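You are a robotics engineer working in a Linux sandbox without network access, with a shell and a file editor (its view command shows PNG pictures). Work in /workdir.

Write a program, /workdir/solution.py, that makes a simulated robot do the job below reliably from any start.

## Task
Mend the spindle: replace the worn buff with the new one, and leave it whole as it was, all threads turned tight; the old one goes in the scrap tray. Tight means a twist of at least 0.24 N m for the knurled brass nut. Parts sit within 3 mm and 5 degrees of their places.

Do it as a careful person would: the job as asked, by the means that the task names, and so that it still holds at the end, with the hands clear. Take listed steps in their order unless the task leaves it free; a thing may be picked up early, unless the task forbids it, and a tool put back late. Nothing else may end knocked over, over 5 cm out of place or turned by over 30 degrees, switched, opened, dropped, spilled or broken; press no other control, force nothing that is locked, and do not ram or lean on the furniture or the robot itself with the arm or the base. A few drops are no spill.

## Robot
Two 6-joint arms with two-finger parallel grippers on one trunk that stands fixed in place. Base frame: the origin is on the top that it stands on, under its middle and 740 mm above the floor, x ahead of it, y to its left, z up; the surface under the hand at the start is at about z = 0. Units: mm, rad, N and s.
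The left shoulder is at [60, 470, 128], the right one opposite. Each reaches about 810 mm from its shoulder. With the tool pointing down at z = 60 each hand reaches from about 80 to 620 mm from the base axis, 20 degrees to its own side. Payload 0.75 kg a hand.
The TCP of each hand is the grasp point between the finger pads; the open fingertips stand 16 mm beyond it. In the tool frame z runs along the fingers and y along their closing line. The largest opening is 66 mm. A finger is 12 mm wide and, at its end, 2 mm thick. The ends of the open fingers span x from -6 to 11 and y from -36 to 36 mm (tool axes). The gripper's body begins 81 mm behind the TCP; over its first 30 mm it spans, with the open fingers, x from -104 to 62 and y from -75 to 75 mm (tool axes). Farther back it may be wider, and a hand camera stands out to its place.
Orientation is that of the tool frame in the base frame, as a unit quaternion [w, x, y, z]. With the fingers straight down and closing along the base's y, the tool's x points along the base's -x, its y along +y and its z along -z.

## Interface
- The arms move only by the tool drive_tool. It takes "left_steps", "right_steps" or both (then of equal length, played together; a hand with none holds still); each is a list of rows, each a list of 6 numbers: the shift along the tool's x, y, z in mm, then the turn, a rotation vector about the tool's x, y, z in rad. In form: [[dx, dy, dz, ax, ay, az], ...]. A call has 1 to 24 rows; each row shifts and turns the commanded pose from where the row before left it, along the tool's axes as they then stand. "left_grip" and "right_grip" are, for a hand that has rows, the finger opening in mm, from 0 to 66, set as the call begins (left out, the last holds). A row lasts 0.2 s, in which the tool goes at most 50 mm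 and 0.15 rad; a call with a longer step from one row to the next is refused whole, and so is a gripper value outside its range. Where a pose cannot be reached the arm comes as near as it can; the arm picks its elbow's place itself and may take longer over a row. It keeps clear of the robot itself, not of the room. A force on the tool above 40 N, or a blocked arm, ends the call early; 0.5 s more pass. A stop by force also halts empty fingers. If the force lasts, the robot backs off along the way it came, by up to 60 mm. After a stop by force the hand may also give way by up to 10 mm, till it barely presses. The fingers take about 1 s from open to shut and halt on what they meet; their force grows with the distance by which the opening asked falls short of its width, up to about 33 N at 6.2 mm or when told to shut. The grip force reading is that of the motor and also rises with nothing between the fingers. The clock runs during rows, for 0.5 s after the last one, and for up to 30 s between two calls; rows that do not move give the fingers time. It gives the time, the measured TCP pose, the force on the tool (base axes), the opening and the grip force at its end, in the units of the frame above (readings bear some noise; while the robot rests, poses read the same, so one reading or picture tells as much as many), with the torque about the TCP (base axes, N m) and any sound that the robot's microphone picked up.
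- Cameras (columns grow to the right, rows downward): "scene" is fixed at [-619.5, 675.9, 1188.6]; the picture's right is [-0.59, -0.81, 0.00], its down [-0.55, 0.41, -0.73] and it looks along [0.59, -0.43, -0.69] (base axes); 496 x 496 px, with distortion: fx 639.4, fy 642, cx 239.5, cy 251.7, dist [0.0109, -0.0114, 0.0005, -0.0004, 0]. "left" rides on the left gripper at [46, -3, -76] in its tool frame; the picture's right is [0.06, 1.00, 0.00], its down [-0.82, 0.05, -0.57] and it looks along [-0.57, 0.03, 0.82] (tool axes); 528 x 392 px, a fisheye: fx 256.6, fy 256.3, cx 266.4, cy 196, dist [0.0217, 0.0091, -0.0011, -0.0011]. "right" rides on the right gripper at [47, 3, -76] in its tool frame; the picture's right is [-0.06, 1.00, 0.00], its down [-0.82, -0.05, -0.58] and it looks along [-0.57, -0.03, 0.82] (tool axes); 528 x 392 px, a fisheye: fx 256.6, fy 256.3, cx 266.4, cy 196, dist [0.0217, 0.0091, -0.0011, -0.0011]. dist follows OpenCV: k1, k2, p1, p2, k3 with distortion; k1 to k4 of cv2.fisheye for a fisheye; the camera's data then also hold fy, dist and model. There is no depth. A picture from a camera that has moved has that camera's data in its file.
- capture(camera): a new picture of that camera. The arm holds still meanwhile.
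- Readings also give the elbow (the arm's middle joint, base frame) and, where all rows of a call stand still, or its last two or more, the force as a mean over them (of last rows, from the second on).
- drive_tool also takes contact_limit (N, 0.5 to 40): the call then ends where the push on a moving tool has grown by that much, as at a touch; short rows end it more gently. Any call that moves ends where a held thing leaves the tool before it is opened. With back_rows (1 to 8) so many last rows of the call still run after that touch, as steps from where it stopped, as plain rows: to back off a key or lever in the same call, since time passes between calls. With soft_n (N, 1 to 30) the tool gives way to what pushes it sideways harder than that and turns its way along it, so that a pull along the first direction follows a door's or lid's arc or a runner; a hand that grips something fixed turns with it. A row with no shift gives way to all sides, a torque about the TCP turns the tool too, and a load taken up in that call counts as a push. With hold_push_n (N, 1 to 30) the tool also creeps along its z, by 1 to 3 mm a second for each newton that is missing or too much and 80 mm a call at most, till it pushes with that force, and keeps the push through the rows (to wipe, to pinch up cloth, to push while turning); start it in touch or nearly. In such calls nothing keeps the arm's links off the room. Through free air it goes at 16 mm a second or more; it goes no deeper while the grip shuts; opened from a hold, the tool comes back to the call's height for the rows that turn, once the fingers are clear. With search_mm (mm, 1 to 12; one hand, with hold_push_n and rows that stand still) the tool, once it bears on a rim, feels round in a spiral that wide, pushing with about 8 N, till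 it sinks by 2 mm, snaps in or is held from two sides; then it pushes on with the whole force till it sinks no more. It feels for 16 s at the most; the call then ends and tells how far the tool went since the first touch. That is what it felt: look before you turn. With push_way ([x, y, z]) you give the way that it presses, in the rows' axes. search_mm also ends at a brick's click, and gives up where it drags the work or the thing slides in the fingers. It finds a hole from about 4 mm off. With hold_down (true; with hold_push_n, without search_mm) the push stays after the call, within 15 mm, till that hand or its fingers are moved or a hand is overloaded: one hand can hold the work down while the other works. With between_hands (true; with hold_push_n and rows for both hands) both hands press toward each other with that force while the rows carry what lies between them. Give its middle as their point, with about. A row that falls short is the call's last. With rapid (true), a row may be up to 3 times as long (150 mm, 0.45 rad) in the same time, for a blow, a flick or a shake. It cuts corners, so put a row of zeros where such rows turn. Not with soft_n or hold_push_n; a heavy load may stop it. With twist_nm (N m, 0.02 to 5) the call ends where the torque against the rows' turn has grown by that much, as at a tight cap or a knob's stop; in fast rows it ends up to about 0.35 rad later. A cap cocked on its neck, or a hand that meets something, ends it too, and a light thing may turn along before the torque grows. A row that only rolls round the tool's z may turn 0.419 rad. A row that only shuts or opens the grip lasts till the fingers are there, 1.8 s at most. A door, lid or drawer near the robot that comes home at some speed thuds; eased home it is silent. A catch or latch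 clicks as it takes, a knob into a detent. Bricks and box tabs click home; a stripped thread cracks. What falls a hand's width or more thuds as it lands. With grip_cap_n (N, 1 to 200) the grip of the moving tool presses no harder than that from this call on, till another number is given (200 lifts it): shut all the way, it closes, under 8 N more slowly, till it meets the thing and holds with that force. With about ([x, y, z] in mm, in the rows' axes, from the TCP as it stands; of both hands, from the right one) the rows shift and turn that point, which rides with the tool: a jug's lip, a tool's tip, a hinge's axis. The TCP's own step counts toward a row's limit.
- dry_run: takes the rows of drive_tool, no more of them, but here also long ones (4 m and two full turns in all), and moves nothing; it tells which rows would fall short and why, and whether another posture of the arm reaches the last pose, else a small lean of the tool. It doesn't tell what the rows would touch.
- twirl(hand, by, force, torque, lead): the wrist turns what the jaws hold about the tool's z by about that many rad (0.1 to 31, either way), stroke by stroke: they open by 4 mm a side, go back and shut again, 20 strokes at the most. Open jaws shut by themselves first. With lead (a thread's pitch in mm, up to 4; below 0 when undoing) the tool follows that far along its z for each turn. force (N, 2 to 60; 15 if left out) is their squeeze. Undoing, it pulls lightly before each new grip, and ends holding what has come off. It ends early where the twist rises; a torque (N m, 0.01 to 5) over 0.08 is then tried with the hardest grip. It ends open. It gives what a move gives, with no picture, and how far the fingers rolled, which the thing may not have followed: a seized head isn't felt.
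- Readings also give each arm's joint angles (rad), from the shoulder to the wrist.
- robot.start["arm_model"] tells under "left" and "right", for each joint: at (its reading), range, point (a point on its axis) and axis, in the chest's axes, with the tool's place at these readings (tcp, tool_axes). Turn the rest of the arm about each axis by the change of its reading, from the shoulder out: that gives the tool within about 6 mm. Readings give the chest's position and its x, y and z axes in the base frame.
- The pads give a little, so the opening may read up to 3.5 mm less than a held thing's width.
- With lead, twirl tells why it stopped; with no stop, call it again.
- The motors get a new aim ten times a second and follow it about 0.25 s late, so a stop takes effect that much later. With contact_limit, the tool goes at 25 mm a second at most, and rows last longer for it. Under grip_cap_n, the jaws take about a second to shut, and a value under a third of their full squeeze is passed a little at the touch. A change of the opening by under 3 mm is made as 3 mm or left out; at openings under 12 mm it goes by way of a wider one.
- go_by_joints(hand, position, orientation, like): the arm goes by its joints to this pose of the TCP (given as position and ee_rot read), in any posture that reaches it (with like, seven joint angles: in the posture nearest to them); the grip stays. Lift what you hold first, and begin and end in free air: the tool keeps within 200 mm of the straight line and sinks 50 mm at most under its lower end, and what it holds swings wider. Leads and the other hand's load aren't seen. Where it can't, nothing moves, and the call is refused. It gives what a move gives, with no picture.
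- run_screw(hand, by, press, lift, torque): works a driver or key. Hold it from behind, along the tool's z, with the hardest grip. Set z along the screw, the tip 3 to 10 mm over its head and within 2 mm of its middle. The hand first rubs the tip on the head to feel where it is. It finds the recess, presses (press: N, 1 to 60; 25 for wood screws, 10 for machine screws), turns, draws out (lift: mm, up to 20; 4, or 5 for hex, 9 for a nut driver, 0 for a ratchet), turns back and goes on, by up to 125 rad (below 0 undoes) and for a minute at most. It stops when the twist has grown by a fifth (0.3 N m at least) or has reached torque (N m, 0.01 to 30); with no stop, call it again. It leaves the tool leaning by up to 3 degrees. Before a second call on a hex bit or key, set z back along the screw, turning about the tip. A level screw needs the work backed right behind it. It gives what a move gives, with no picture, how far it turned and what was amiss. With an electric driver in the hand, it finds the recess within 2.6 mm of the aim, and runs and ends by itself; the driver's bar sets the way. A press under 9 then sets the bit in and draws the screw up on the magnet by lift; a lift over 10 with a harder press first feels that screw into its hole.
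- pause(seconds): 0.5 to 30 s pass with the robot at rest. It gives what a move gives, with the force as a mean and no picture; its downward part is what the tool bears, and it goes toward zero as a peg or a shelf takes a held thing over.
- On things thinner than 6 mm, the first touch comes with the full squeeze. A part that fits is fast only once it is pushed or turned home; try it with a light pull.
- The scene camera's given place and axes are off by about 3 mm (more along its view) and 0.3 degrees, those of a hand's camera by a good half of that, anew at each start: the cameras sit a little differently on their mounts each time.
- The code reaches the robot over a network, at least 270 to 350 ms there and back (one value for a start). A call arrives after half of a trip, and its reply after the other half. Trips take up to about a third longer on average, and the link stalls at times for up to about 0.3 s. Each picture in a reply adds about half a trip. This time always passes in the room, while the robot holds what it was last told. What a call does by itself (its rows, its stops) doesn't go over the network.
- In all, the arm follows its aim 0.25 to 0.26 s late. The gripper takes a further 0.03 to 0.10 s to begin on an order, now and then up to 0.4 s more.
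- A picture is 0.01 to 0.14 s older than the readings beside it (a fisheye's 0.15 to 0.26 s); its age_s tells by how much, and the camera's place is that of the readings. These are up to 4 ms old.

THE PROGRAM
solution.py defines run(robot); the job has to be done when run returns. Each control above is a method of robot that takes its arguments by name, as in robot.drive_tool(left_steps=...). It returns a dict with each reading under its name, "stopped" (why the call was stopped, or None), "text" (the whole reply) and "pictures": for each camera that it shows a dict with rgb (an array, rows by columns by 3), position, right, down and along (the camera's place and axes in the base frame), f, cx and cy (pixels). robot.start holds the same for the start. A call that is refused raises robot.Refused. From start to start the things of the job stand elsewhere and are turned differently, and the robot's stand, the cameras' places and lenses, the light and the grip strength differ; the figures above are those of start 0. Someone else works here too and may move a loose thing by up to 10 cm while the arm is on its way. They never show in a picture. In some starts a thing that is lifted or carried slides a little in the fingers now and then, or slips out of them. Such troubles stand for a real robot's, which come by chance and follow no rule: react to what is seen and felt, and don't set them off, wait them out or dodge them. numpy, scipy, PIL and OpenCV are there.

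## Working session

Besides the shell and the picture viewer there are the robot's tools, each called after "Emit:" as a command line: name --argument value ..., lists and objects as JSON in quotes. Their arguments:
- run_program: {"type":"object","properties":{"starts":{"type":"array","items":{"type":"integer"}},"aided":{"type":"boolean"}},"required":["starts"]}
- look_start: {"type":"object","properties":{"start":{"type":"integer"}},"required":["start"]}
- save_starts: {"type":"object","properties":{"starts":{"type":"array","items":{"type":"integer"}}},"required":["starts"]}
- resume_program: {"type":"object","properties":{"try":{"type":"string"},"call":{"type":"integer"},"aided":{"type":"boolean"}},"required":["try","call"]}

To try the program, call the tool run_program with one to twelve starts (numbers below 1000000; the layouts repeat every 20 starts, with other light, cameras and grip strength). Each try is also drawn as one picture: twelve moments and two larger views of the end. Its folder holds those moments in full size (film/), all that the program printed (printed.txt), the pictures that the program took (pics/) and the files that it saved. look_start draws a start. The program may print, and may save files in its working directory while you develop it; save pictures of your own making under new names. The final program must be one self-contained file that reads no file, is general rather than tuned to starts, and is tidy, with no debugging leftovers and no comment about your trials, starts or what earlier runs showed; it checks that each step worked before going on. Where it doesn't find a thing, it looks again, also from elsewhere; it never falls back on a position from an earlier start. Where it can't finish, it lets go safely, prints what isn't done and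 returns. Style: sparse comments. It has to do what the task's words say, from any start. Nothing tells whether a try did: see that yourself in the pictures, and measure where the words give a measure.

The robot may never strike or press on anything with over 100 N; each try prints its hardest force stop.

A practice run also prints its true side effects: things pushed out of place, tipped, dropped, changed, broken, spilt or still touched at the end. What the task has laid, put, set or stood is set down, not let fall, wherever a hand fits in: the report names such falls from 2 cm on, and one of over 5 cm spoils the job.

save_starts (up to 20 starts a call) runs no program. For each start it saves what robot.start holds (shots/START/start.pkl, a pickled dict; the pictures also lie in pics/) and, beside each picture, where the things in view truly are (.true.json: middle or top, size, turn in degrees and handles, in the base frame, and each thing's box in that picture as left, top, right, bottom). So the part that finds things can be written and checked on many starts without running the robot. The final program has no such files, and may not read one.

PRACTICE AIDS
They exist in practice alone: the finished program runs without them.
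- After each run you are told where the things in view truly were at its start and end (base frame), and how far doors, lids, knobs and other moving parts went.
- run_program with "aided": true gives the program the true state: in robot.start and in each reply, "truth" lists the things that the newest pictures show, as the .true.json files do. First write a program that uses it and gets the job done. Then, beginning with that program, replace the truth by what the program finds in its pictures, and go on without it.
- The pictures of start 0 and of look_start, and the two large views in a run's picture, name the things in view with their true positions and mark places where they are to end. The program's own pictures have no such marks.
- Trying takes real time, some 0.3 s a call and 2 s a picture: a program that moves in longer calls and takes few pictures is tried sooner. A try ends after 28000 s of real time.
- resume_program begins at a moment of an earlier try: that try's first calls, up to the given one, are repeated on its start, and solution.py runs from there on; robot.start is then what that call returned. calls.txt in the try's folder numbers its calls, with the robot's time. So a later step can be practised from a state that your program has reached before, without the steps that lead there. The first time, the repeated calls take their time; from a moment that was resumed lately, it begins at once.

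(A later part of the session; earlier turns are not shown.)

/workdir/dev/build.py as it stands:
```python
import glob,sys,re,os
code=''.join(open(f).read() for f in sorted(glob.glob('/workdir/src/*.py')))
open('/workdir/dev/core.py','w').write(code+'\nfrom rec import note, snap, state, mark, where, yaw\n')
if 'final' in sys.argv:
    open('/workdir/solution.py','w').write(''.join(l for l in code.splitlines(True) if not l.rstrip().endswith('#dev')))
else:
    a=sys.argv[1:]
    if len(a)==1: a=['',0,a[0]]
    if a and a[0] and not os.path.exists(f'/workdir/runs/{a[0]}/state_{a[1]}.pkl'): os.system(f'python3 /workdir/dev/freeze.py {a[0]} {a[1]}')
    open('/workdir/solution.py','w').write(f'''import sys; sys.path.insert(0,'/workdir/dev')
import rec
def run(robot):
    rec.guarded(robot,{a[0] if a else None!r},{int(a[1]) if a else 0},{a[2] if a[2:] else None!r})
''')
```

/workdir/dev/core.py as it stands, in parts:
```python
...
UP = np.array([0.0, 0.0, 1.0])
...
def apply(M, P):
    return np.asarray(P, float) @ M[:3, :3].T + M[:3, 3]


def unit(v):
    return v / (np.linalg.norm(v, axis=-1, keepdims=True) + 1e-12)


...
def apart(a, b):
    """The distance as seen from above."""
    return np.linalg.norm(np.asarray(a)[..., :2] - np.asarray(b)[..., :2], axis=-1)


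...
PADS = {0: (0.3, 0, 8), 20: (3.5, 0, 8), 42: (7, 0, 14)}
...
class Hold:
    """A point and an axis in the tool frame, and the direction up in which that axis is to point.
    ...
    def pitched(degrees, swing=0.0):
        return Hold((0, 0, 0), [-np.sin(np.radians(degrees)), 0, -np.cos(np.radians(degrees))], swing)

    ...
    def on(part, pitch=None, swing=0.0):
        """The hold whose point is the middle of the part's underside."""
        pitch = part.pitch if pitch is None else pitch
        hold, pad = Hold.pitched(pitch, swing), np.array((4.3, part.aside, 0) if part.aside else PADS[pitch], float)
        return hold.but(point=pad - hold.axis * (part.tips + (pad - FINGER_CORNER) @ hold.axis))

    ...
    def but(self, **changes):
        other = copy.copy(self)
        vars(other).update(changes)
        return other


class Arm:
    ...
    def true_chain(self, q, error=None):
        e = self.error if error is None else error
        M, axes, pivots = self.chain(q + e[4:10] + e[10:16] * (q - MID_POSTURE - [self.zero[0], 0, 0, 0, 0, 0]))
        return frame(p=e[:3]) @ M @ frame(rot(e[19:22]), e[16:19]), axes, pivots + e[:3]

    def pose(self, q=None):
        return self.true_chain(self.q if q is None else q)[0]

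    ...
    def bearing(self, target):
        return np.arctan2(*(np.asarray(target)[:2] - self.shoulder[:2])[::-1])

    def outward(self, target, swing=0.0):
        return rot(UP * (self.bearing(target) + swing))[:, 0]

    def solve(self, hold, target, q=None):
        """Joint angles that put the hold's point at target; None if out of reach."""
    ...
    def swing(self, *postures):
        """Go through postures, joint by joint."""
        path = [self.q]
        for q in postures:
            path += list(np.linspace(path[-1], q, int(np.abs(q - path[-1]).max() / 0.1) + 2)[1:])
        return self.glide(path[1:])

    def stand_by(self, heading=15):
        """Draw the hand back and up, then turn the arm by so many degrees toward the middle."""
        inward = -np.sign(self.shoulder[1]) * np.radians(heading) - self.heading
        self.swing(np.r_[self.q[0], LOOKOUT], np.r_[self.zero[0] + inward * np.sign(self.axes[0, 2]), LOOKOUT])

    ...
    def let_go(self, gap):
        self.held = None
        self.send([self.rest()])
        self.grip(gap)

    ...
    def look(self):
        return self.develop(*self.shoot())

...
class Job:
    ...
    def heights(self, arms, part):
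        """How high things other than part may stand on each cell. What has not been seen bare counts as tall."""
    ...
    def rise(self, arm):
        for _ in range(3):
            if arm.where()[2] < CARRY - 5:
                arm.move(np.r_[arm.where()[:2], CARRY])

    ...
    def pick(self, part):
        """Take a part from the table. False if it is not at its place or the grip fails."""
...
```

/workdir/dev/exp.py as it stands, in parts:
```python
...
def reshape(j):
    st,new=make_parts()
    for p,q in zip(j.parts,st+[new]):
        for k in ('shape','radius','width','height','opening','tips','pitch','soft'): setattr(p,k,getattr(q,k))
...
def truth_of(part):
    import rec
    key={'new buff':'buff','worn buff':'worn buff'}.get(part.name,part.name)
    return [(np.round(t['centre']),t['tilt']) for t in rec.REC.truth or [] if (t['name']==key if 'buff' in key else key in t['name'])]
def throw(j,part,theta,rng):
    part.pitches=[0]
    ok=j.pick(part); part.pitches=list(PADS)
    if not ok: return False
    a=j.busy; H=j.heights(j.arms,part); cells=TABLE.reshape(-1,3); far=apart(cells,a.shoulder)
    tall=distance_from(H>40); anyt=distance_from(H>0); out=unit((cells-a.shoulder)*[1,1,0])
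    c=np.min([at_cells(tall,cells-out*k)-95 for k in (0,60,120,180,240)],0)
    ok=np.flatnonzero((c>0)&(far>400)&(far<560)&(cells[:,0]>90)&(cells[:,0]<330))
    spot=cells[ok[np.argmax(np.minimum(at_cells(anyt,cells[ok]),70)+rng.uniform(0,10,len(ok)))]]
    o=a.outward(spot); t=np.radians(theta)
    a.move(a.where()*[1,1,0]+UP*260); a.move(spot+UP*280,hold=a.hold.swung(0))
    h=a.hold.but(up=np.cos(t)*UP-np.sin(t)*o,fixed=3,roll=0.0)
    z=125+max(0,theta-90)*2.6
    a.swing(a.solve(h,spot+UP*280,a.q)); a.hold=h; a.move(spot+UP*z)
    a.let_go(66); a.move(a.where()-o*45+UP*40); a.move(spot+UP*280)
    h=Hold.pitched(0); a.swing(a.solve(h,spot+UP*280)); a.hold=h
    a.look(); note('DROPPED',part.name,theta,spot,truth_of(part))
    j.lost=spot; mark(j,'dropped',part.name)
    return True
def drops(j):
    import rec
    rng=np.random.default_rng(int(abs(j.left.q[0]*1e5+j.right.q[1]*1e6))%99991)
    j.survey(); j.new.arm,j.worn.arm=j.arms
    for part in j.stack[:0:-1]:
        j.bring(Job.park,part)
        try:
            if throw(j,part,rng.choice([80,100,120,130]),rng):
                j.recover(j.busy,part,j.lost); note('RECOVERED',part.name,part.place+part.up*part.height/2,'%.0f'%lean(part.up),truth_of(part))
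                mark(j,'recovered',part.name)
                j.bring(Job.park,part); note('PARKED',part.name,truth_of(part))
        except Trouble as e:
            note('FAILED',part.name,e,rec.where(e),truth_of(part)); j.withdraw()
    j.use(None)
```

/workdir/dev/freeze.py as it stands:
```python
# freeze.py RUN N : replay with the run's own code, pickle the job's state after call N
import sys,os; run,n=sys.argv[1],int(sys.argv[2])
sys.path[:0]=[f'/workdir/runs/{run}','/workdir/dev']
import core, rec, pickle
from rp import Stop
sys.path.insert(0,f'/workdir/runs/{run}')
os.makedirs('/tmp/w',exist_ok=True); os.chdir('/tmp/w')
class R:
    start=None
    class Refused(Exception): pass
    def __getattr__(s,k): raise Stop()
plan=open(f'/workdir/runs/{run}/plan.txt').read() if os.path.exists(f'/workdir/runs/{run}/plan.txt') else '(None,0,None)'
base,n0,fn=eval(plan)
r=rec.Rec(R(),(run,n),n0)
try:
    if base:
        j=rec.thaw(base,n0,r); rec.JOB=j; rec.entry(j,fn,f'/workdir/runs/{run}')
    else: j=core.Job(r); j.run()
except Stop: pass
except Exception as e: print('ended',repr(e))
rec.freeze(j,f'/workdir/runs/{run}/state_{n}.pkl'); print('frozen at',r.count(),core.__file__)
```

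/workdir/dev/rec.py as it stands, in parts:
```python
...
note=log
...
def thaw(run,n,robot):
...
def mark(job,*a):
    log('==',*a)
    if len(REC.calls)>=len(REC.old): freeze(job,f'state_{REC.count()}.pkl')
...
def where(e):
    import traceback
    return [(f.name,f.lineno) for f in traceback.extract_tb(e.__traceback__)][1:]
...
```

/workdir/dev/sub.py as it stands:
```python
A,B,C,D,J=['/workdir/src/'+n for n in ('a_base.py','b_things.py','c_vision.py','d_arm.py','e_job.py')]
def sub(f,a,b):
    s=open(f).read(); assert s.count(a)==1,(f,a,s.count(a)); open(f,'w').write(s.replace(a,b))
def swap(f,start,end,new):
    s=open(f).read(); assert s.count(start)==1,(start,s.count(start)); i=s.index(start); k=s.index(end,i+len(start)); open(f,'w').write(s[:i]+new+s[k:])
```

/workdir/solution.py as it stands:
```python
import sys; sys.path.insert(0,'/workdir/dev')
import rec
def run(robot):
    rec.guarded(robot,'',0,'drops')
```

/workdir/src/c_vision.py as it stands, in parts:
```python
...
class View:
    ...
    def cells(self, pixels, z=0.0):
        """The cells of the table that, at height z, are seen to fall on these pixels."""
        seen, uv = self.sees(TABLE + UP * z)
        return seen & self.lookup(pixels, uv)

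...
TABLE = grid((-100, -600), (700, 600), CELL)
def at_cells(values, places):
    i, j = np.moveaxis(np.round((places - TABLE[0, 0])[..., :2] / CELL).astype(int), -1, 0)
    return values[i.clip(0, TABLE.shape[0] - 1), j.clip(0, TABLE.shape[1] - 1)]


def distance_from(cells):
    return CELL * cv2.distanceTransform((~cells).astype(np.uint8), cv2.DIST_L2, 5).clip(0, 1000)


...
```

Emit:
run_program --starts '[0,1,2,4,6,7,9,15,16,17,18,19]' --aided true

```text
start 0: the program ran to its end; ended at 185 s after 86 calls; force stops 0; side effects: wp nut is still touched; picture: runs/028_start0/film.png
truly, at the start (base frame, mm): buff middle [104.0, 108.0, 16.0], turned -61.0 degrees; round horsehair brush middle [260.0, 0.0, 88.0], turned -90.0 degrees; felt burnisher middle [260.0, 0.0, 134.0], turned -90.0 degrees; clamping flange middle [260.0, 0.0, 155.0], turned -90.0 degrees; knurled brass nut middle [260.0, 0.0, 170.0], turned -90.0 degrees; worn buff middle [260.0, 0.0, 56.0], turned -90.0 degrees; scrap tray top [270.0, -330.0, 4.0], turned -90.0 degrees; leaflet middle [445.0, 340.0, 133.0], turned -86.0 degrees; scrap tray middle [270.0, -330.0, 18.0], turned -90.0 degrees
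truly, at the end (base frame, mm): buff middle [104.0, 108.0, 16.0], turned -61.0 degrees; round horsehair brush middle [260.0, 0.0, 88.0], turned -90.0 degrees; felt burnisher middle [260.0, 0.0, 134.0], turned -90.0 degrees; clamping flange middle [260.0, 0.0, 155.0], turned -90.0 degrees; knurled brass nut middle [302.0, -144.0, 286.0], turned 166.0 degrees; worn buff middle [260.0, 0.0, 56.0], turned -90.0 degrees; scrap tray top [270.0, -330.0, 4.0], turned -90.0 degrees; leaflet middle [445.0, 340.0, 133.0], turned -86.0 degrees; scrap tray middle [270.0, -330.0, 18.0], turned -90.0 degrees
FAILED TypeError("unsupported operand type(s) for -: 'NoneType' and 'float'")

start 1: the program ran to its end; ended at 181 s after 84 calls; force stops 0; side effects: wp nut is still touched; picture: runs/028_start1/film.png
truly, at the start (base frame, mm): buff middle [123.0, 247.0, 16.0], turned -32.0 degrees; round horsehair brush middle [260.0, 0.0, 88.0], turned -90.0 degrees; felt burnisher middle [260.0, 0.0, 134.0], turned -90.0 degrees; clamping flange middle [260.0, 0.0, 155.0], turned -90.0 degrees; knurled brass nut middle [260.0, 0.0, 170.0], turned -90.0 degrees; worn buff middle [260.0, 0.0, 56.0], turned -90.0 degrees; scrap tray top [270.0, -330.0, 4.0], turned -90.0 degrees; scrap tray middle [270.0, -330.0, 18.0], turned -90.0 degrees; leaflet middle [518.0, 300.0, 133.0], turned -106.0 degrees
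truly, at the end (base frame, mm): buff middle [123.0, 247.0, 16.0], turned -32.0 degrees; round horsehair brush middle [260.0, 0.0, 88.0], turned -90.0 degrees; spindle spacer middle [260.0, 0.0, 112.0], turned -90.0 degrees; felt burnisher middle [260.0, 0.0, 134.0], turned -90.0 degrees; clamping flange middle [260.0, 0.0, 155.0], turned -90.0 degrees; knurled brass nut middle [121.0, 55.0, 285.0], turned 169.0 degrees; worn buff middle [260.0, 0.0, 56.0], turned -90.0 degrees; scrap tray top [270.0, -330.0, 4.0], turned -90.0 degrees; scrap tray middle [270.0, -330.0, 18.0], turned -90.0 degrees
FAILED TypeError("unsupported operand type(s) for -: 'NoneType' and 'float'")

start 2: the program ran to its end; ended at 228 s after 112 calls; force stops 0; side effects: wp nut is still touched; picture: runs/028_start2/film.png
truly, at the start (base frame, mm): buff middle [248.0, 323.0, 16.0], turned -81.0 degrees; round horsehair brush middle [210.0, 50.0, 88.0], turned -90.0 degrees; felt burnisher middle [210.0, 50.0, 134.0], turned -90.0 degrees; clamping flange middle [210.0, 50.0, 155.0], turned -90.0 degrees; knurled brass nut middle [210.0, 50.0, 170.0], turned -90.0 degrees; worn buff middle [210.0, 50.0, 56.0], turned -90.0 degrees; scrap tray top [220.0, -280.0, 4.0], turned -90.0 degrees; leaflet middle [503.0, 218.0, 133.0], turned -105.0 degrees; scrap tray middle [220.0, -280.0, 18.0], turned -90.0 degrees
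truly, at the end (base frame, mm): buff middle [248.0, 323.0, 16.0], turned -81.0 degrees; round horsehair brush middle [210.0, 50.0, 88.0], turned -90.0 degrees; felt burnisher middle [210.0, 50.0, 134.0], turned -90.0 degrees; clamping flange middle [210.0, 50.0, 155.0], turned -90.0 degrees; knurled brass nut middle [172.0, 218.0, 32.0], turned -178.0 degrees; worn buff middle [210.0, 50.0, 56.0], turned -90.0 degrees; scrap tray top [220.0, -280.0, 4.0], turned -90.0 degrees; leaflet middle [503.0, 218.0, 133.0], turned -105.0 degrees; scrap tray middle [220.0, -280.0, 18.0], turned -90.0 degrees
the nut slipped away
FAILED ValueError('attempt to get argmax of an empty sequence')

start 4: the program ran to its end; ended at 175 s after 82 calls; force stops 0; side effects: wp nut is still touched; picture: runs/028_start4/film.png
truly, at the start (base frame, mm): buff middle [175.0, 236.0, 16.0], turned 46.0 degrees; round horsehair brush middle [310.0, 100.0, 88.0], turned -90.0 degrees; felt burnisher middle [310.0, 100.0, 134.0], turned -90.0 degrees; clamping flange middle [310.0, 100.0, 155.0], turned -90.0 degrees; knurled brass nut middle [310.0, 100.0, 170.0], turned -90.0 degrees; worn buff middle [310.0, 100.0, 56.0], turned -90.0 degrees; scrap tray top [320.0, -230.0, 4.0], turned -90.0 degrees; scrap tray middle [320.0, -230.0, 18.0], turned -90.0 degrees; leaflet middle [488.0, 500.0, 133.0], turned -95.0 degrees
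truly, at the end (base frame, mm): buff middle [175.0, 236.0, 16.0], turned 46.0 degrees; round horsehair brush middle [310.0, 100.0, 88.0], turned -90.0 degrees; felt burnisher middle [310.0, 100.0, 134.0], turned -90.0 degrees; clamping flange middle [310.0, 100.0, 155.0], turned -90.0 degrees; knurled brass nut middle [136.0, -23.0, 290.0], turned 121.0 degrees; worn buff middle [310.0, 100.0, 56.0], turned -90.0 degrees; scrap tray top [320.0, -230.0, 4.0], turned -90.0 degrees; scrap tray middle [320.0, -230.0, 18.0], turned -90.0 degrees
FAILED TypeError("unsupported operand type(s) for -: 'NoneType' and 'float'")

start 6: the program ran to its end; ended at 643 s after 297 calls; force stops 0; side effects: none; picture: runs/028_start6/film.png
truly, at the start (base frame, mm): buff middle [154.0, 94.0, 16.0], turned -57.0 degrees; round horsehair brush middle [310.0, 50.0, 88.0], turned -90.0 degrees; felt burnisher middle [310.0, 50.0, 134.0], turned -90.0 degrees; clamping flange middle [310.0, 50.0, 155.0], turned -90.0 degrees; knurled brass nut middle [310.0, 50.0, 170.0], turned -90.0 degrees; worn buff middle [310.0, 50.0, 56.0], turned -90.0 degrees; scrap tray top [320.0, -280.0, 4.0], turned -90.0 degrees; scrap tray middle [320.0, -280.0, 18.0], turned -90.0 degrees; leaflet middle [489.0, 301.0, 133.0], turned -92.0 degrees
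truly, at the end (base frame, mm): buff middle [154.0, 94.0, 16.0], turned -57.0 degrees; round horsehair brush middle [19.0, 166.0, 16.0], turned 150.0 degrees; spindle spacer middle [253.0, 288.0, 8.0], turned -17.0 degrees; felt burnisher middle [112.0, 201.0, 14.0], turned -103.0 degrees; clamping flange middle [172.0, -1.0, 7.0], turned -99.0 degrees; knurled brass nut middle [226.0, 203.0, 8.0], turned 144.0 degrees; worn buff middle [310.0, 50.0, 56.0], turned -88.0 degrees; scrap tray top [320.0, -280.0, 4.0], turned -90.0 degrees; leaflet middle [489.0, 301.0, 133.0], turned -92.0 degrees; scrap tray middle [320.0, -280.0, 18.0], turned -90.0 degrees

start 7: the program ran to its end; ended at 417 s after 191 calls; force stops 0; side effects: wp felt is still touched; picture: runs/028_start7/film.png
truly, at the start (base frame, mm): buff middle [335.0, 142.0, 16.0], turned -19.0 degrees; round horsehair brush middle [310.0, 0.0, 88.0], turned -90.0 degrees; felt burnisher middle [310.0, 0.0, 134.0], turned -90.0 degrees; clamping flange middle [310.0, 0.0, 155.0], turned -90.0 degrees; knurled brass nut middle [310.0, 0.0, 170.0], turned -90.0 degrees; worn buff middle [310.0, 0.0, 56.0], turned -90.0 degrees; scrap tray top [320.0, -330.0, 4.0], turned -90.0 degrees; scrap tray middle [320.0, -330.0, 18.0], turned -90.0 degrees; leaflet middle [555.0, 266.0, 133.0], turned -78.0 degrees
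truly, at the end (base frame, mm): buff middle [335.0, 142.0, 16.0], turned -19.0 degrees; round horsehair brush middle [310.0, 0.0, 88.0], turned -90.0 degrees; spindle spacer middle [310.0, 0.0, 112.0], turned -90.0 degrees; felt burnisher middle [307.0, -150.0, 293.0], turned -154.0 degrees; clamping flange middle [215.0, 149.0, 7.0], turned -26.0 degrees; knurled brass nut middle [162.0, 12.0, 8.0], turned 173.0 degrees; worn buff middle [310.0, 0.0, 56.0], turned -90.0 degrees; scrap tray top [320.0, -330.0, 4.0], turned -90.0 degrees; scrap tray middle [320.0, -330.0, 18.0], turned -90.0 degrees; leaflet middle [555.0, 266.0, 133.0], turned -78.0 degrees
FAILED TypeError("unsupported operand type(s) for -: 'NoneType' and 'float'")

start 9: the program ran to its end; ended at 180 s after 86 calls; force stops 0; side effects: wp nut is still touched; picture: runs/028_start9/film.png
truly, at the start (base frame, mm): buff middle [150.0, 192.0, 16.0], turned -58.0 degrees; round horsehair brush middle [160.0, 50.0, 88.0], turned -90.0 degrees; felt burnisher middle [160.0, 50.0, 134.0], turned -90.0 degrees; clamping flange middle [160.0, 50.0, 155.0], turned -90.0 degrees; knurled brass nut middle [160.0, 50.0, 170.0], turned -90.0 degrees; worn buff middle [160.0, 50.0, 56.0], turned -90.0 degrees; scrap tray top [170.0, -280.0, 4.0], turned -90.0 degrees; leaflet middle [443.0, 231.0, 133.0], turned -98.0 degrees; scrap tray middle [170.0, -280.0, 18.0], turned -90.0 degrees
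truly, at the end (base frame, mm): buff middle [150.0, 192.0, 16.0], turned -58.0 degrees; round horsehair brush middle [160.0, 50.0, 88.0], turned -90.0 degrees; felt burnisher middle [160.0, 50.0, 134.0], turned -90.0 degrees; clamping flange middle [160.0, 50.0, 155.0], turned -90.0 degrees; knurled brass nut middle [27.0, 178.0, 34.0], turned 151.0 degrees; worn buff middle [160.0, 50.0, 56.0], turned -90.0 degrees; scrap tray top [170.0, -280.0, 4.0], turned -90.0 degrees; scrap tray middle [170.0, -280.0, 18.0], turned -90.0 degrees; leaflet middle [443.0, 231.0, 133.0], turned -98.0 degrees
FAILED ValueError('attempt to get argmax of an empty sequence')

start 15: the program ran to its end; ended at 173 s after 80 calls; force stops 0; side effects: wp nut is still touched; picture: runs/028_start15/film.png
truly, at the start (base frame, mm): buff middle [212.0, 266.0, 16.0], turned -111.0 degrees; round horsehair brush middle [160.0, 100.0, 88.0], turned -90.0 degrees; felt burnisher middle [160.0, 100.0, 134.0], turned -90.0 degrees; clamping flange middle [160.0, 100.0, 155.0], turned -90.0 degrees; knurled brass nut middle [160.0, 100.0, 170.0], turned -90.0 degrees; worn buff middle [160.0, 100.0, 56.0], turned -90.0 degrees; scrap tray top [170.0, -230.0, 4.0], turned -90.0 degrees; leaflet middle [430.0, 409.0, 133.0], turned -100.0 degrees; scrap tray middle [170.0, -230.0, 18.0], turned -90.0 degrees
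truly, at the end (base frame, mm): buff middle [212.0, 266.0, 16.0], turned -111.0 degrees; round horsehair brush middle [160.0, 100.0, 88.0], turned -90.0 degrees; felt burnisher middle [160.0, 100.0, 134.0], turned -90.0 degrees; clamping flange middle [160.0, 100.0, 155.0], turned -90.0 degrees; knurled brass nut middle [24.0, 174.0, 33.0], turned 158.0 degrees; worn buff middle [160.0, 100.0, 56.0], turned -90.0 degrees; scrap tray top [170.0, -230.0, 4.0], turned -90.0 degrees; scrap tray middle [170.0, -230.0, 18.0], turned -90.0 degrees
FAILED ValueError('attempt to get argmax of an empty sequence')

start 16: the program ran to its end; ended at 185 s after 87 calls; force stops 0; side effects: wp nut is still touched; picture: runs/028_start16/film.png
truly, at the start (base frame, mm): buff middle [193.0, 228.0, 16.0], turned -44.0 degrees; round horsehair brush middle [260.0, 50.0, 88.0], turned -90.0 degrees; felt burnisher middle [260.0, 50.0, 134.0], turned -90.0 degrees; clamping flange middle [260.0, 50.0, 155.0], turned -90.0 degrees; knurled brass nut middle [260.0, 50.0, 170.0], turned -90.0 degrees; worn buff middle [260.0, 50.0, 56.0], turned -90.0 degrees; scrap tray top [270.0, -280.0, 4.0], turned -90.0 degrees; scrap tray middle [270.0, -280.0, 18.0], turned -90.0 degrees; leaflet middle [531.0, 347.0, 133.0], turned -71.0 degrees
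truly, at the end (base frame, mm): buff middle [193.0, 228.0, 16.0], turned -44.0 degrees; round horsehair brush middle [260.0, 50.0, 88.0], turned -90.0 degrees; felt burnisher middle [260.0, 50.0, 134.0], turned -90.0 degrees; clamping flange middle [260.0, 50.0, 155.0], turned -90.0 degrees; knurled brass nut middle [348.0, 163.0, 287.0], turned 157.0 degrees; worn buff middle [260.0, 50.0, 56.0], turned -90.0 degrees; scrap tray top [270.0, -280.0, 4.0], turned -90.0 degrees; leaflet middle [531.0, 347.0, 133.0], turned -71.0 degrees; scrap tray middle [270.0, -280.0, 18.0], turned -90.0 degrees
FAILED TypeError("unsupported operand type(s) for -: 'NoneType' and 'float'")

start 17: the program ran to its end; ended at 652 s after 308 calls; force stops 0; side effects: none; picture: runs/028_start17/film.png
truly, at the start (base frame, mm): buff middle [175.0, 252.0, 16.0], turned 124.0 degrees; round horsehair brush middle [310.0, -50.0, 88.0], turned -90.0 degrees; felt burnisher middle [310.0, -50.0, 134.0], turned -90.0 degrees; clamping flange middle [310.0, -50.0, 155.0], turned -90.0 degrees; knurled brass nut middle [310.0, -50.0, 170.0], turned -90.0 degrees; worn buff middle [310.0, -50.0, 56.0], turned -90.0 degrees; scrap tray top [320.0, -380.0, 4.0], turned -90.0 degrees; scrap tray middle [320.0, -380.0, 18.0], turned -90.0 degrees
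truly, at the end (base frame, mm): buff middle [175.0, 252.0, 16.0], turned 124.0 degrees; round horsehair brush middle [101.0, -171.0, 16.0], turned -75.0 degrees; spindle spacer middle [180.0, 21.0, 8.0], turned -81.0 degrees; felt burnisher middle [367.0, -192.0, 14.0], turned -79.0 degrees; clamping flange middle [214.0, -191.0, 7.0], turned -31.0 degrees; knurled brass nut middle [165.0, -58.0, 8.0], turned -172.0 degrees; worn buff middle [310.0, -50.0, 56.0], turned -93.0 degrees; scrap tray top [320.0, -380.0, 4.0], turned -90.0 degrees; scrap tray middle [320.0, -380.0, 18.0], turned -90.0 degrees; leaflet middle [512.0, 142.0, 133.0], turned -93.0 degrees

start 18: the program ran to its end; ended at 174 s after 83 calls; force stops 0; side effects: wp nut is still touched; picture: runs/028_start18/film.png
truly, at the start (base frame, mm): buff middle [200.0, 265.0, 16.0], turned 78.0 degrees; round horsehair brush middle [260.0, 150.0, 88.0], turned -90.0 degrees; felt burnisher middle [260.0, 150.0, 134.0], turned -90.0 degrees; clamping flange middle [260.0, 150.0, 155.0], turned -90.0 degrees; knurled brass nut middle [260.0, 150.0, 170.0], turned -90.0 degrees; worn buff middle [260.0, 150.0, 56.0], turned -90.0 degrees; scrap tray top [270.0, -180.0, 4.0], turned -90.0 degrees; leaflet middle [547.0, 368.0, 133.0], turned -84.0 degrees; scrap tray middle [270.0, -180.0, 18.0], turned -90.0 degrees
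truly, at the end (base frame, mm): buff middle [200.0, 265.0, 16.0], turned 78.0 degrees; round horsehair brush middle [260.0, 150.0, 88.0], turned -90.0 degrees; spindle spacer middle [260.0, 150.0, 112.0], turned -90.0 degrees; felt burnisher middle [260.0, 150.0, 134.0], turned -90.0 degrees; clamping flange middle [260.0, 150.0, 155.0], turned -90.0 degrees; knurled brass nut middle [127.0, 46.0, 287.0], turned 167.0 degrees; worn buff middle [260.0, 150.0, 56.0], turned -90.0 degrees; scrap tray top [270.0, -180.0, 4.0], turned -90.0 degrees; scrap tray middle [270.0, -180.0, 18.0], turned -90.0 degrees
FAILED TypeError("unsupported operand type(s) for -: 'NoneType' and 'float'")

start 19: the program ran to its end; ended at 182 s after 82 calls; force stops 0; side effects: wp nut is still touched; picture: runs/028_start19/film.png
truly, at the start (base frame, mm): buff middle [40.0, 242.0, 16.0], turned -115.0 degrees; round horsehair brush middle [310.0, 150.0, 88.0], turned -90.0 degrees; felt burnisher middle [310.0, 150.0, 134.0], turned -90.0 degrees; clamping flange middle [310.0, 150.0, 155.0], turned -90.0 degrees; knurled brass nut middle [310.0, 150.0, 170.0], turned -90.0 degrees; worn buff middle [310.0, 150.0, 56.0], turned -90.0 degrees; scrap tray top [320.0, -180.0, 4.0], turned -90.0 degrees; leaflet middle [499.0, 556.0, 133.0], turned -81.0 degrees; scrap tray middle [320.0, -180.0, 18.0], turned -90.0 degrees
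truly, at the end (base frame, mm): buff middle [40.0, 242.0, 16.0], turned -115.0 degrees; round horsehair brush middle [310.0, 150.0, 88.0], turned -90.0 degrees; felt burnisher middle [310.0, 150.0, 134.0], turned -90.0 degrees; clamping flange middle [310.0, 150.0, 155.0], turned -90.0 degrees; knurled brass nut middle [147.0, 65.0, 288.0], turned 124.0 degrees; worn buff middle [310.0, 150.0, 56.0], turned -90.0 degrees; scrap tray top [320.0, -180.0, 4.0], turned -90.0 degrees; scrap tray middle [320.0, -180.0, 18.0], turned -90.0 degrees
FAILED TypeError("unsupported operand type(s) for -: 'NoneType' and 'float'")
```

```bash
cd /workdir && grep -hE "DROPPED|RECOVERED|PARKED|FAILED|  #" runs/028_start{6,17,7}/trace.txt | cut -c1-200; grep -E "found|SLIP|slipped" runs/028_start2/trace.txt; python3 - <<'E'
import sys; sys.path.insert(0,'/workdir/dev')
import rec, core, numpy as np
from core import *
j=rec.thaw('026_start23',82,None)
a=j.left; print(a.limits)
for th in (80,100,120,130):
  for r in (400,480,560):
    spot=a.shoulder*[1,1,0]+r*np.array([.5,-.866,0]); o=a.outward(spot); t=np.radians(th)
    h=Hold.on(j.nut,0).but(up=np.cos(t)*UP-np.sin(t)*o,fixed=3,roll=0.0)
    print(th,r,[None if (q:=a.solve(h,spot+UP*z,np.r_[a.solve(Hold.pitched(0),spot+UP*100)[0],0.3,2.5,0,-1,0])) is None else q.round(2) for z in (280,125+max(0,th-90)*2.6)])
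E
```

```text
[84 186s] FAILED nut the left hand cannot reach [190. -30. 280.] [('throw', 156), ('move', 847), ('line', 841)] [(array([229., 204.,  33.]), 0)]
[135 288s] FAILED flange the left hand cannot reach [175. -10. 280.] [('throw', 156), ('move', 847), ('line', 841)] [(array([174.,  -2.,  32.]), 0)]
[184 392s] FAILED burnisher the left hand cannot reach [170. -75. 280.] [('throw', 156), ('move', 847), ('line', 841)] [(array([116., 210.,  40.]), 0)]
[235 499s] FAILED spacer the left hand cannot reach [165. -80. 280.] [('throw', 156), ('move', 847), ('line', 841)] [(array([282., 269.,  34.]), 0)]
[283 605s] FAILED brush the left hand cannot reach [170. -75. 280.] [('throw', 156), ('move', 847), ('line', 841)] [(array([ 25., 131.,  41.]), 0)]
[91 199s] FAILED nut the right hand cannot reach [155. -40. 203.] [('throw', 159), ('move', 847), ('line', 841)] [(array([164., -60.,  32.]), 0)]
[143 311s] FAILED flange the right hand cannot reach [165.  40. 280.] [('throw', 156), ('move', 847), ('line', 841)] [(array([ 253., -171.,   34.]), 0)]
[191 411s] FAILED burnisher the right hand cannot reach [165.  80. 280.] [('throw', 156), ('move', 847), ('line', 841)] [(array([ 320., -200.,   40.]), 0)]
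[241 512s] FAILED spacer the right hand cannot reach [165.  50. 280.] [('throw', 156), ('move', 847), ('line', 841)] [(array([183.,  27.,  35.]), 0)]
[293 620s] FAILED brush the right hand cannot reach [150.  80. 280.] [('throw', 156), ('move', 847), ('line', 841)] [(array([ 104., -167.,   44.]), 0)]
[85 189s] FAILED nut the left hand cannot reach [150. -70. 280.] [('throw', 156), ('move', 847), ('line', 841)] [(array([163.,  15.,  34.]), 0)]
[134 290s] FAILED flange the left hand cannot reach [145. -75. 280.] [('throw', 156), ('move', 847), ('line', 841)] [(array([218., 102.,  33.]), 0)]
[190 416s] FAILED TypeError("unsupported operand type(s) for -: 'NoneType' and 'float'") [('entry', 83), ('drops', 172), ('throw', 159), ('swing', 859)]
[66 149s] == slipped
[78 173s] found nut [153.22 204.75  -0.99] lean 0 off by [-0.23  0.91 -0.99]
[[-3.05  3.05]
 [-1.82  1.22]
 [ 0.03  3.11]
 [-3.05  3.05]
 [-1.83  2.2 ]
 [-3.05  3.05]]
80 400 [None, None]
80 480 [None, None]
80 560 [None, None]
100 400 [None, None]
100 480 [None, None]
100 560 [None, None]
120 400 [None, None]
120 480 [None, None]
120 560 [None, None]
130 400 [None, None]
130 480 [None, None]
130 560 [None, None]
```

```bash
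cd /workdir && python3 - <<'E'
import sys; sys.path.insert(0,'dev')
from sub import *
swap('/workdir/dev/exp.py','def throw(','def drops(','''def planar(a,point,target,theta):
    from scipy.optimize import least_squares
    o=a.outward(target); t=np.radians(theta); want=-np.cos(t)*UP+np.sin(t)*o
    q0=a.zero[0]+(a.bearing(target)-a.heading)*np.sign(a.axes[0,2])
    Q=lambda x: np.array([x[0],x[1],x[2],0,x[3],0])
    f=lambda x: np.r_[apply(a.pose(Q(x)),point)-target,100*(a.pose(Q(x))[:3,2]-want)]
    r=least_squares(f,[q0,0.2,2.2,0.5-t]); return Q(r.x)
def throw(j,part,theta,rng):
    part.pitches=[0]
    ok=j.pick(part); part.pitches=list(PADS)
    if not ok: return False
    a=j.busy; H=j.heights(j.arms,part); cells=TABLE.reshape(-1,3); far=apart(cells,a.shoulder)
    tall=distance_from(H>40); anyt=distance_from(H>0); out=unit((cells-a.shoulder)*[1,1,0])
    c=np.min([at_cells(tall,cells-out*k) for k in (0,60,120,180,240)],0)
    ok=np.flatnonzero((far>440)&(far<560)&(cells[:,0]>90)&(cells[:,0]<330))
    spot=cells[ok[np.argmax(np.minimum(at_cells(anyt,cells[ok]),60)+3*np.minimum(c[ok],85)+rng.uniform(0,10,len(ok)))]]
    z=130+max(0,theta-90)*2.6; p=a.hold.point
    j.rise(a); a.stand_by()
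    a.swing(planar(a,p,spot+UP*360,theta),planar(a,p,spot+UP*z,theta)); note('at drop',a.where(),a.q,a.stop)
    a.let_go(66); a.swing(planar(a,p,spot+UP*(z+20),theta-25),planar(a,p,spot+UP*330,60))
    a.hold=Hold.pitched(0); a.stand_by()
    a.look(); note('DROPPED',part.name,theta,spot,truth_of(part))
    j.lost=spot; mark(j,'dropped',part.name)
    return True
''')
E
python3 - <<'E'
import sys; sys.path.insert(0,'/workdir/dev')
import rec, core, numpy as np
from exp import *
j=rec.thaw('026_start23',82,None)
a=j.left
for th in (80,100,120,130):
  for r in (440,560):
    spot=a.shoulder*[1,1,0]+r*np.array([.5,-.866,0]); p=Hold.on(j.nut).point
    print(th,r,[(q:=planar(a,p,spot+UP*z,th)).round(2).tolist()+[int(a.true_chain(q)[2][4][2])] for z in (360,130+max(0,th-90)*2.6)])
E
python3 dev/build.py drops
```

```text
80 440 [[1.0, -0.45, 2.11, 0.0, 0.08, 0.0, 397], [0.99, 0.03, 2.57, 0.0, -0.86, 0.0, 167]]
80 560 [[1.01, -0.05, 1.73, 0.0, 0.07, 0.0, 397], [1.0, 0.31, 2.12, 0.0, -0.69, 0.0, 167]]
100 440 [[0.99, -0.38, 2.32, 0.0, -0.54, 0.0, 321], [0.99, 0.25, 2.58, 0.0, -1.43, 0.0, 118]]
100 560 [[1.0, 0.01, 1.92, 0.0, -0.53, 0.0, 321], [1.0, 0.45, 2.13, 0.0, -1.18, 0.0, 118]]
120 440 [[0.99, -0.16, 2.38, 0.0, -1.18, 0.0, 250], [0.99, 0.37, 2.48, 0.0, -1.8, 0.0, 98]]
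120 560 [[1.0, 0.19, 1.94, 0.0, -1.09, 0.0, 250], [1.0, 0.55, 2.02, 0.0, -1.52, 0.0, 98]]
130 440 [[0.99, -0.01, 2.35, 0.0, -1.47, 0.0, 219], [0.99, 0.42, 2.4, 0.0, -1.94, 0.0, 93]]
130 560 [[1.0, 0.31, 1.89, 0.0, -1.32, 0.0, 219], [1.0, 0.61, 1.93, 0.0, -1.66, 0.0, 93]]
```

```bash
cd /workdir && sed -i 's/rng.choice(\[80,100,120,130\])/rng.choice([85,100,110,120])/' dev/exp.py && python3 dev/build.py drops
```

```text
(no output)
```

Emit:
run_program --starts '[0,1,4,6,7,16,17,19]' --aided true

```text
start 0: the program ran to its end; ended at 1466 s after 606 calls; force stops 0; side effects: wp nut was dropped, not set down; wp brush was dropped, not set down; wp flange was dropped, not set down; picture: runs/029_start0/film.png
truly, at the start (base frame, mm): buff middle [104.0, 108.0, 16.0], turned -61.0 degrees; round horsehair brush middle [260.0, 0.0, 88.0], turned -90.0 degrees; felt burnisher middle [260.0, 0.0, 134.0], turned -90.0 degrees; clamping flange middle [260.0, 0.0, 155.0], turned -90.0 degrees; knurled brass nut middle [260.0, 0.0, 170.0], turned -90.0 degrees; worn buff middle [260.0, 0.0, 56.0], turned -90.0 degrees; scrap tray top [270.0, -330.0, 4.0], turned -90.0 degrees; leaflet middle [445.0, 340.0, 133.0], turned -86.0 degrees; scrap tray middle [270.0, -330.0, 18.0], turned -90.0 degrees
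truly, at the end (base frame, mm): buff middle [104.0, 107.0, 16.0], turned -63.0 degrees; round horsehair brush middle [179.0, -135.0, 16.0], turned -44.0 degrees; spindle spacer middle [-17.0, -329.0, 13.0], turned -22.0 degrees; felt burnisher middle [229.0, 135.0, 14.0], turned 116.0 degrees; clamping flange middle [134.0, -24.0, 7.0], turned -150.0 degrees; knurled brass nut middle [342.0, -126.0, 8.0], turned 163.0 degrees; worn buff middle [260.0, 0.0, 56.0], turned -90.0 degrees; scrap tray top [236.0, -326.0, 4.0], turned -84.0 degrees; leaflet middle [445.0, 340.0, 133.0], turned -86.0 degrees; scrap tray middle [236.0, -326.0, 18.0], turned -84.0 degrees

start 1: the program ran to its end; ended at 3262 s after 1369 calls; force stops 4, the hardest at 42 N; side effects: wp brush was dropped, not set down; wp flange was dropped, not set down; wp felt was dropped, not set down; wp nut was dropped, not set down; picture: runs/029_start1/film.png
truly, at the start (base frame, mm): buff middle [123.0, 247.0, 16.0], turned -32.0 degrees; round horsehair brush middle [260.0, 0.0, 88.0], turned -90.0 degrees; felt burnisher middle [260.0, 0.0, 134.0], turned -90.0 degrees; clamping flange middle [260.0, 0.0, 155.0], turned -90.0 degrees; knurled brass nut middle [260.0, 0.0, 170.0], turned -90.0 degrees; worn buff middle [260.0, 0.0, 56.0], turned -90.0 degrees; scrap tray top [270.0, -330.0, 4.0], turned -90.0 degrees; scrap tray middle [270.0, -330.0, 18.0], turned -90.0 degrees; leaflet middle [518.0, 300.0, 133.0], turned -106.0 degrees
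truly, at the end (base frame, mm): 
the nut slipped away

start 4: the program ran to its end; ended at 3763 s after 1563 calls; force stops 32, the hardest at 63 N; side effects: wp scrap was pushed out of place; wp brush was dropped, not set down; wp felt was dropped, not set down; wp flange was dropped, not set down; picture: runs/029_start4/film.png
truly, at the start (base frame, mm): buff middle [175.0, 236.0, 16.0], turned 46.0 degrees; round horsehair brush middle [310.0, 100.0, 88.0], turned -90.0 degrees; felt burnisher middle [310.0, 100.0, 134.0], turned -90.0 degrees; clamping flange middle [310.0, 100.0, 155.0], turned -90.0 degrees; knurled brass nut middle [310.0, 100.0, 170.0], turned -90.0 degrees; worn buff middle [310.0, 100.0, 56.0], turned -90.0 degrees; scrap tray top [320.0, -230.0, 4.0], turned -90.0 degrees; scrap tray middle [320.0, -230.0, 18.0], turned -90.0 degrees; leaflet middle [488.0, 500.0, 133.0], turned -95.0 degrees
truly, at the end (base frame, mm): buff middle [175.0, 236.0, 16.0], turned 46.0 degrees; round horsehair brush middle [187.0, 14.0, 31.0], turned -47.0 degrees; spindle spacer middle [684.0, -68.0, 8.0], turned -99.0 degrees; felt burnisher middle [147.0, 56.0, 14.0], turned 109.0 degrees; clamping flange middle [293.0, 250.0, 7.0], turned -111.0 degrees; knurled brass nut middle [161.0, 118.0, 8.0], turned 166.0 degrees; worn buff middle [310.0, 100.0, 56.0], turned -119.0 degrees; scrap tray top [384.0, -210.0, 4.0], turned -80.0 degrees; leaflet middle [538.0, 514.0, 133.0], turned -85.0 degrees; scrap tray middle [384.0, -210.0, 18.0], turned -80.0 degrees

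start 6: the program ran to its end; ended at 2587 s after 1007 calls; force stops 9, the hardest at 59 N; side effects: wp spacer on the floor; wp scrap was pushed out of place; wp felt was dropped, not set down; wp nut was dropped, not set down; wp flange was dropped, not set down; picture: runs/029_start6/film.png
truly, at the start (base frame, mm): buff middle [154.0, 94.0, 16.0], turned -57.0 degrees; round horsehair brush middle [310.0, 50.0, 88.0], turned -90.0 degrees; felt burnisher middle [310.0, 50.0, 134.0], turned -90.0 degrees; clamping flange middle [310.0, 50.0, 155.0], turned -90.0 degrees; knurled brass nut middle [310.0, 50.0, 170.0], turned -90.0 degrees; worn buff middle [310.0, 50.0, 56.0], turned -90.0 degrees; scrap tray top [320.0, -280.0, 4.0], turned -90.0 degrees; scrap tray middle [320.0, -280.0, 18.0], turned -90.0 degrees; leaflet middle [489.0, 301.0, 133.0], turned -92.0 degrees
truly, at the end (base frame, mm):

start 7: the program ran to its end; ended at 2369 s after 900 calls; force stops 0; side effects: wp felt is still touched; wp brush was dropped, not set down; wp felt was dropped, not set down; wp nut was dropped, not set down; wp flange was dropped, not set down; picture: runs/029_start7/film.png
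truly, at the start (base frame, mm): buff middle [335.0, 142.0, 16.0], turned -19.0 degrees; round horsehair brush middle [310.0, 0.0, 88.0], turned -90.0 degrees; felt burnisher middle [310.0, 0.0, 134.0], turned -90.0 degrees; clamping flange middle [310.0, 0.0, 155.0], turned -90.0 degrees; knurled brass nut middle [310.0, 0.0, 170.0], turned -90.0 degrees; worn buff middle [310.0, 0.0, 56.0], turned -90.0 degrees; scrap tray top [320.0, -330.0, 4.0], turned -90.0 degrees; scrap tray middle [320.0, -330.0, 18.0], turned -90.0 degrees; leaflet middle [555.0, 266.0, 133.0], turned -78.0 degrees
truly, at the end (base frame, mm): buff middle [335.0, 142.0, 16.0], turned -19.0 degrees; round horsehair brush middle [92.0, 35.0, 16.0], turned 113.0 degrees; spindle spacer middle [179.0, -64.0, 8.0], turned -104.0 degrees; felt burnisher middle [283.0, -380.0, 303.0], turned 51.0 degrees; clamping flange middle [208.0, 138.0, 7.0], turned -84.0 degrees; knurled brass nut middle [163.0, 19.0, 8.0], turned -66.0 degrees; worn buff middle [310.0, 0.0, 56.0], turned -89.0 degrees; scrap tray top [325.0, -311.0, 4.0], turned -86.0 degrees; scrap tray middle [325.0, -311.0, 18.0], turned -86.0 degrees; leaflet middle [555.0, 266.0, 133.0], turned -78.0 degrees
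the burnisher slipped away

start 16: the program ran to its end; ended at 2709 s after 1128 calls; force stops 0; side effects: wp brush was dropped, not set down; wp felt was dropped, not set down; wp nut was dropped, not set down; picture: runs/029_start16/film.png
truly, at the start (base frame, mm): buff middle [193.0, 228.0, 16.0], turned -44.0 degrees; round horsehair brush middle [260.0, 50.0, 88.0], turned -90.0 degrees; felt burnisher middle [260.0, 50.0, 134.0], turned -90.0 degrees; clamping flange middle [260.0, 50.0, 155.0], turned -90.0 degrees; knurled brass nut middle [260.0, 50.0, 170.0], turned -90.0 degrees; worn buff middle [260.0, 50.0, 56.0], turned -90.0 degrees; scrap tray top [270.0, -280.0, 4.0], turned -90.0 degrees; scrap tray middle [270.0, -280.0, 18.0], turned -90.0 degrees; leaflet middle [531.0, 347.0, 133.0], turned -71.0 degrees
truly, at the end (base frame, mm): buff middle [193.0, 228.0, 16.0], turned -44.0 degrees; round horsehair brush middle [131.0, 45.0, 16.0], turned 141.0 degrees; spindle spacer middle [434.0, 50.0, 8.0], turned 12.0 degrees; felt burnisher middle [203.0, 164.0, 16.0], turned 8.0 degrees; clamping flange middle [153.0, -100.0, 7.0], turned 5.0 degrees; knurled brass nut middle [343.0, 182.0, 8.0], turned 113.0 degrees; worn buff middle [260.0, 50.0, 56.0], turned -90.0 degrees; scrap tray top [270.0, -280.0, 4.0], turned -90.0 degrees; leaflet middle [531.0, 347.0, 133.0], turned -71.0 degrees; scrap tray middle [270.0, -280.0, 18.0], turned -90.0 degrees

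start 17: the program ran to its end; ended at 1683 s after 660 calls; force stops 0; side effects: wp nut was dropped, not set down; wp felt was dropped, not set down; wp flange was dropped, not set down; picture: runs/029_start17/film.png
truly, at the start (base frame, mm): buff middle [175.0, 252.0, 16.0], turned 124.0 degrees; round horsehair brush middle [310.0, -50.0, 88.0], turned -90.0 degrees; felt burnisher middle [310.0, -50.0, 134.0], turned -90.0 degrees; clamping flange middle [310.0, -50.0, 155.0], turned -90.0 degrees; knurled brass nut middle [310.0, -50.0, 170.0], turned -90.0 degrees; worn buff middle [310.0, -50.0, 56.0], turned -90.0 degrees; scrap tray top [320.0, -380.0, 4.0], turned -90.0 degrees; scrap tray middle [320.0, -380.0, 18.0], turned -90.0 degrees
truly, at the end (base frame, mm): buff middle [175.0, 252.0, 16.0], turned 124.0 degrees; round horsehair brush middle [310.0, -50.0, 88.0], turned -73.0 degrees; spindle spacer middle [418.0, 53.0, 8.0], turned -22.0 degrees; felt burnisher middle [198.0, -40.0, 22.0], turned 87.0 degrees; clamping flange middle [158.0, 44.0, 7.0], turned 142.0 degrees; knurled brass nut middle [165.0, -59.0, 8.0], turned -170.0 degrees; worn buff middle [310.0, -50.0, 56.0], turned -77.0 degrees; scrap tray top [320.0, -380.0, 4.0], turned -90.0 degrees; leaflet middle [534.0, 148.0, 133.0], turned -89.0 degrees; scrap tray middle [320.0, -380.0, 18.0], turned -90.0 degrees
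FAILED Trouble('the right hand cannot reach [303.  56. 192.]')

start 19: the program ran to its end; ended at 2291 s after 957 calls; force stops 0; side effects: wp scrap was pushed out of place; wp felt was dropped, not set down; wp flange was dropped, not set down; wp nut was dropped, not set down; picture: runs/029_start19/film.png
truly, at the start (base frame, mm): buff middle [40.0, 242.0, 16.0], turned -115.0 degrees; round horsehair brush middle [310.0, 150.0, 88.0], turned -90.0 degrees; felt burnisher middle [310.0, 150.0, 134.0], turned -90.0 degrees; clamping flange middle [310.0, 150.0, 155.0], turned -90.0 degrees; knurled brass nut middle [310.0, 150.0, 170.0], turned -90.0 degrees; worn buff middle [310.0, 150.0, 56.0], turned -90.0 degrees; scrap tray top [320.0, -180.0, 4.0], turned -90.0 degrees; leaflet middle [499.0, 556.0, 133.0], turned -81.0 degrees; scrap tray middle [320.0, -180.0, 18.0], turned -90.0 degrees
truly, at the end (base frame, mm): buff middle [40.0, 242.0, 16.0], turned -115.0 degrees; round horsehair brush middle [310.0, 150.0, 88.0], turned -169.0 degrees; spindle spacer middle [92.0, -163.0, 13.0], turned 80.0 degrees; felt burnisher middle [120.0, 105.0, 14.0], turned 35.0 degrees; clamping flange middle [200.0, 5.0, 7.0], turned -21.0 degrees; knurled brass nut middle [161.0, 145.0, 8.0], turned 132.0 degrees; worn buff middle [310.0, 150.0, 56.0], turned -96.0 degrees; scrap tray top [194.0, -216.0, 4.0], turned -102.0 degrees; scrap tray middle [194.0, -216.0, 18.0], turned -102.0 degrees
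the burnisher slipped away
FAILED Trouble('the left hand cannot reach [ 115. -155.  192.]')
```

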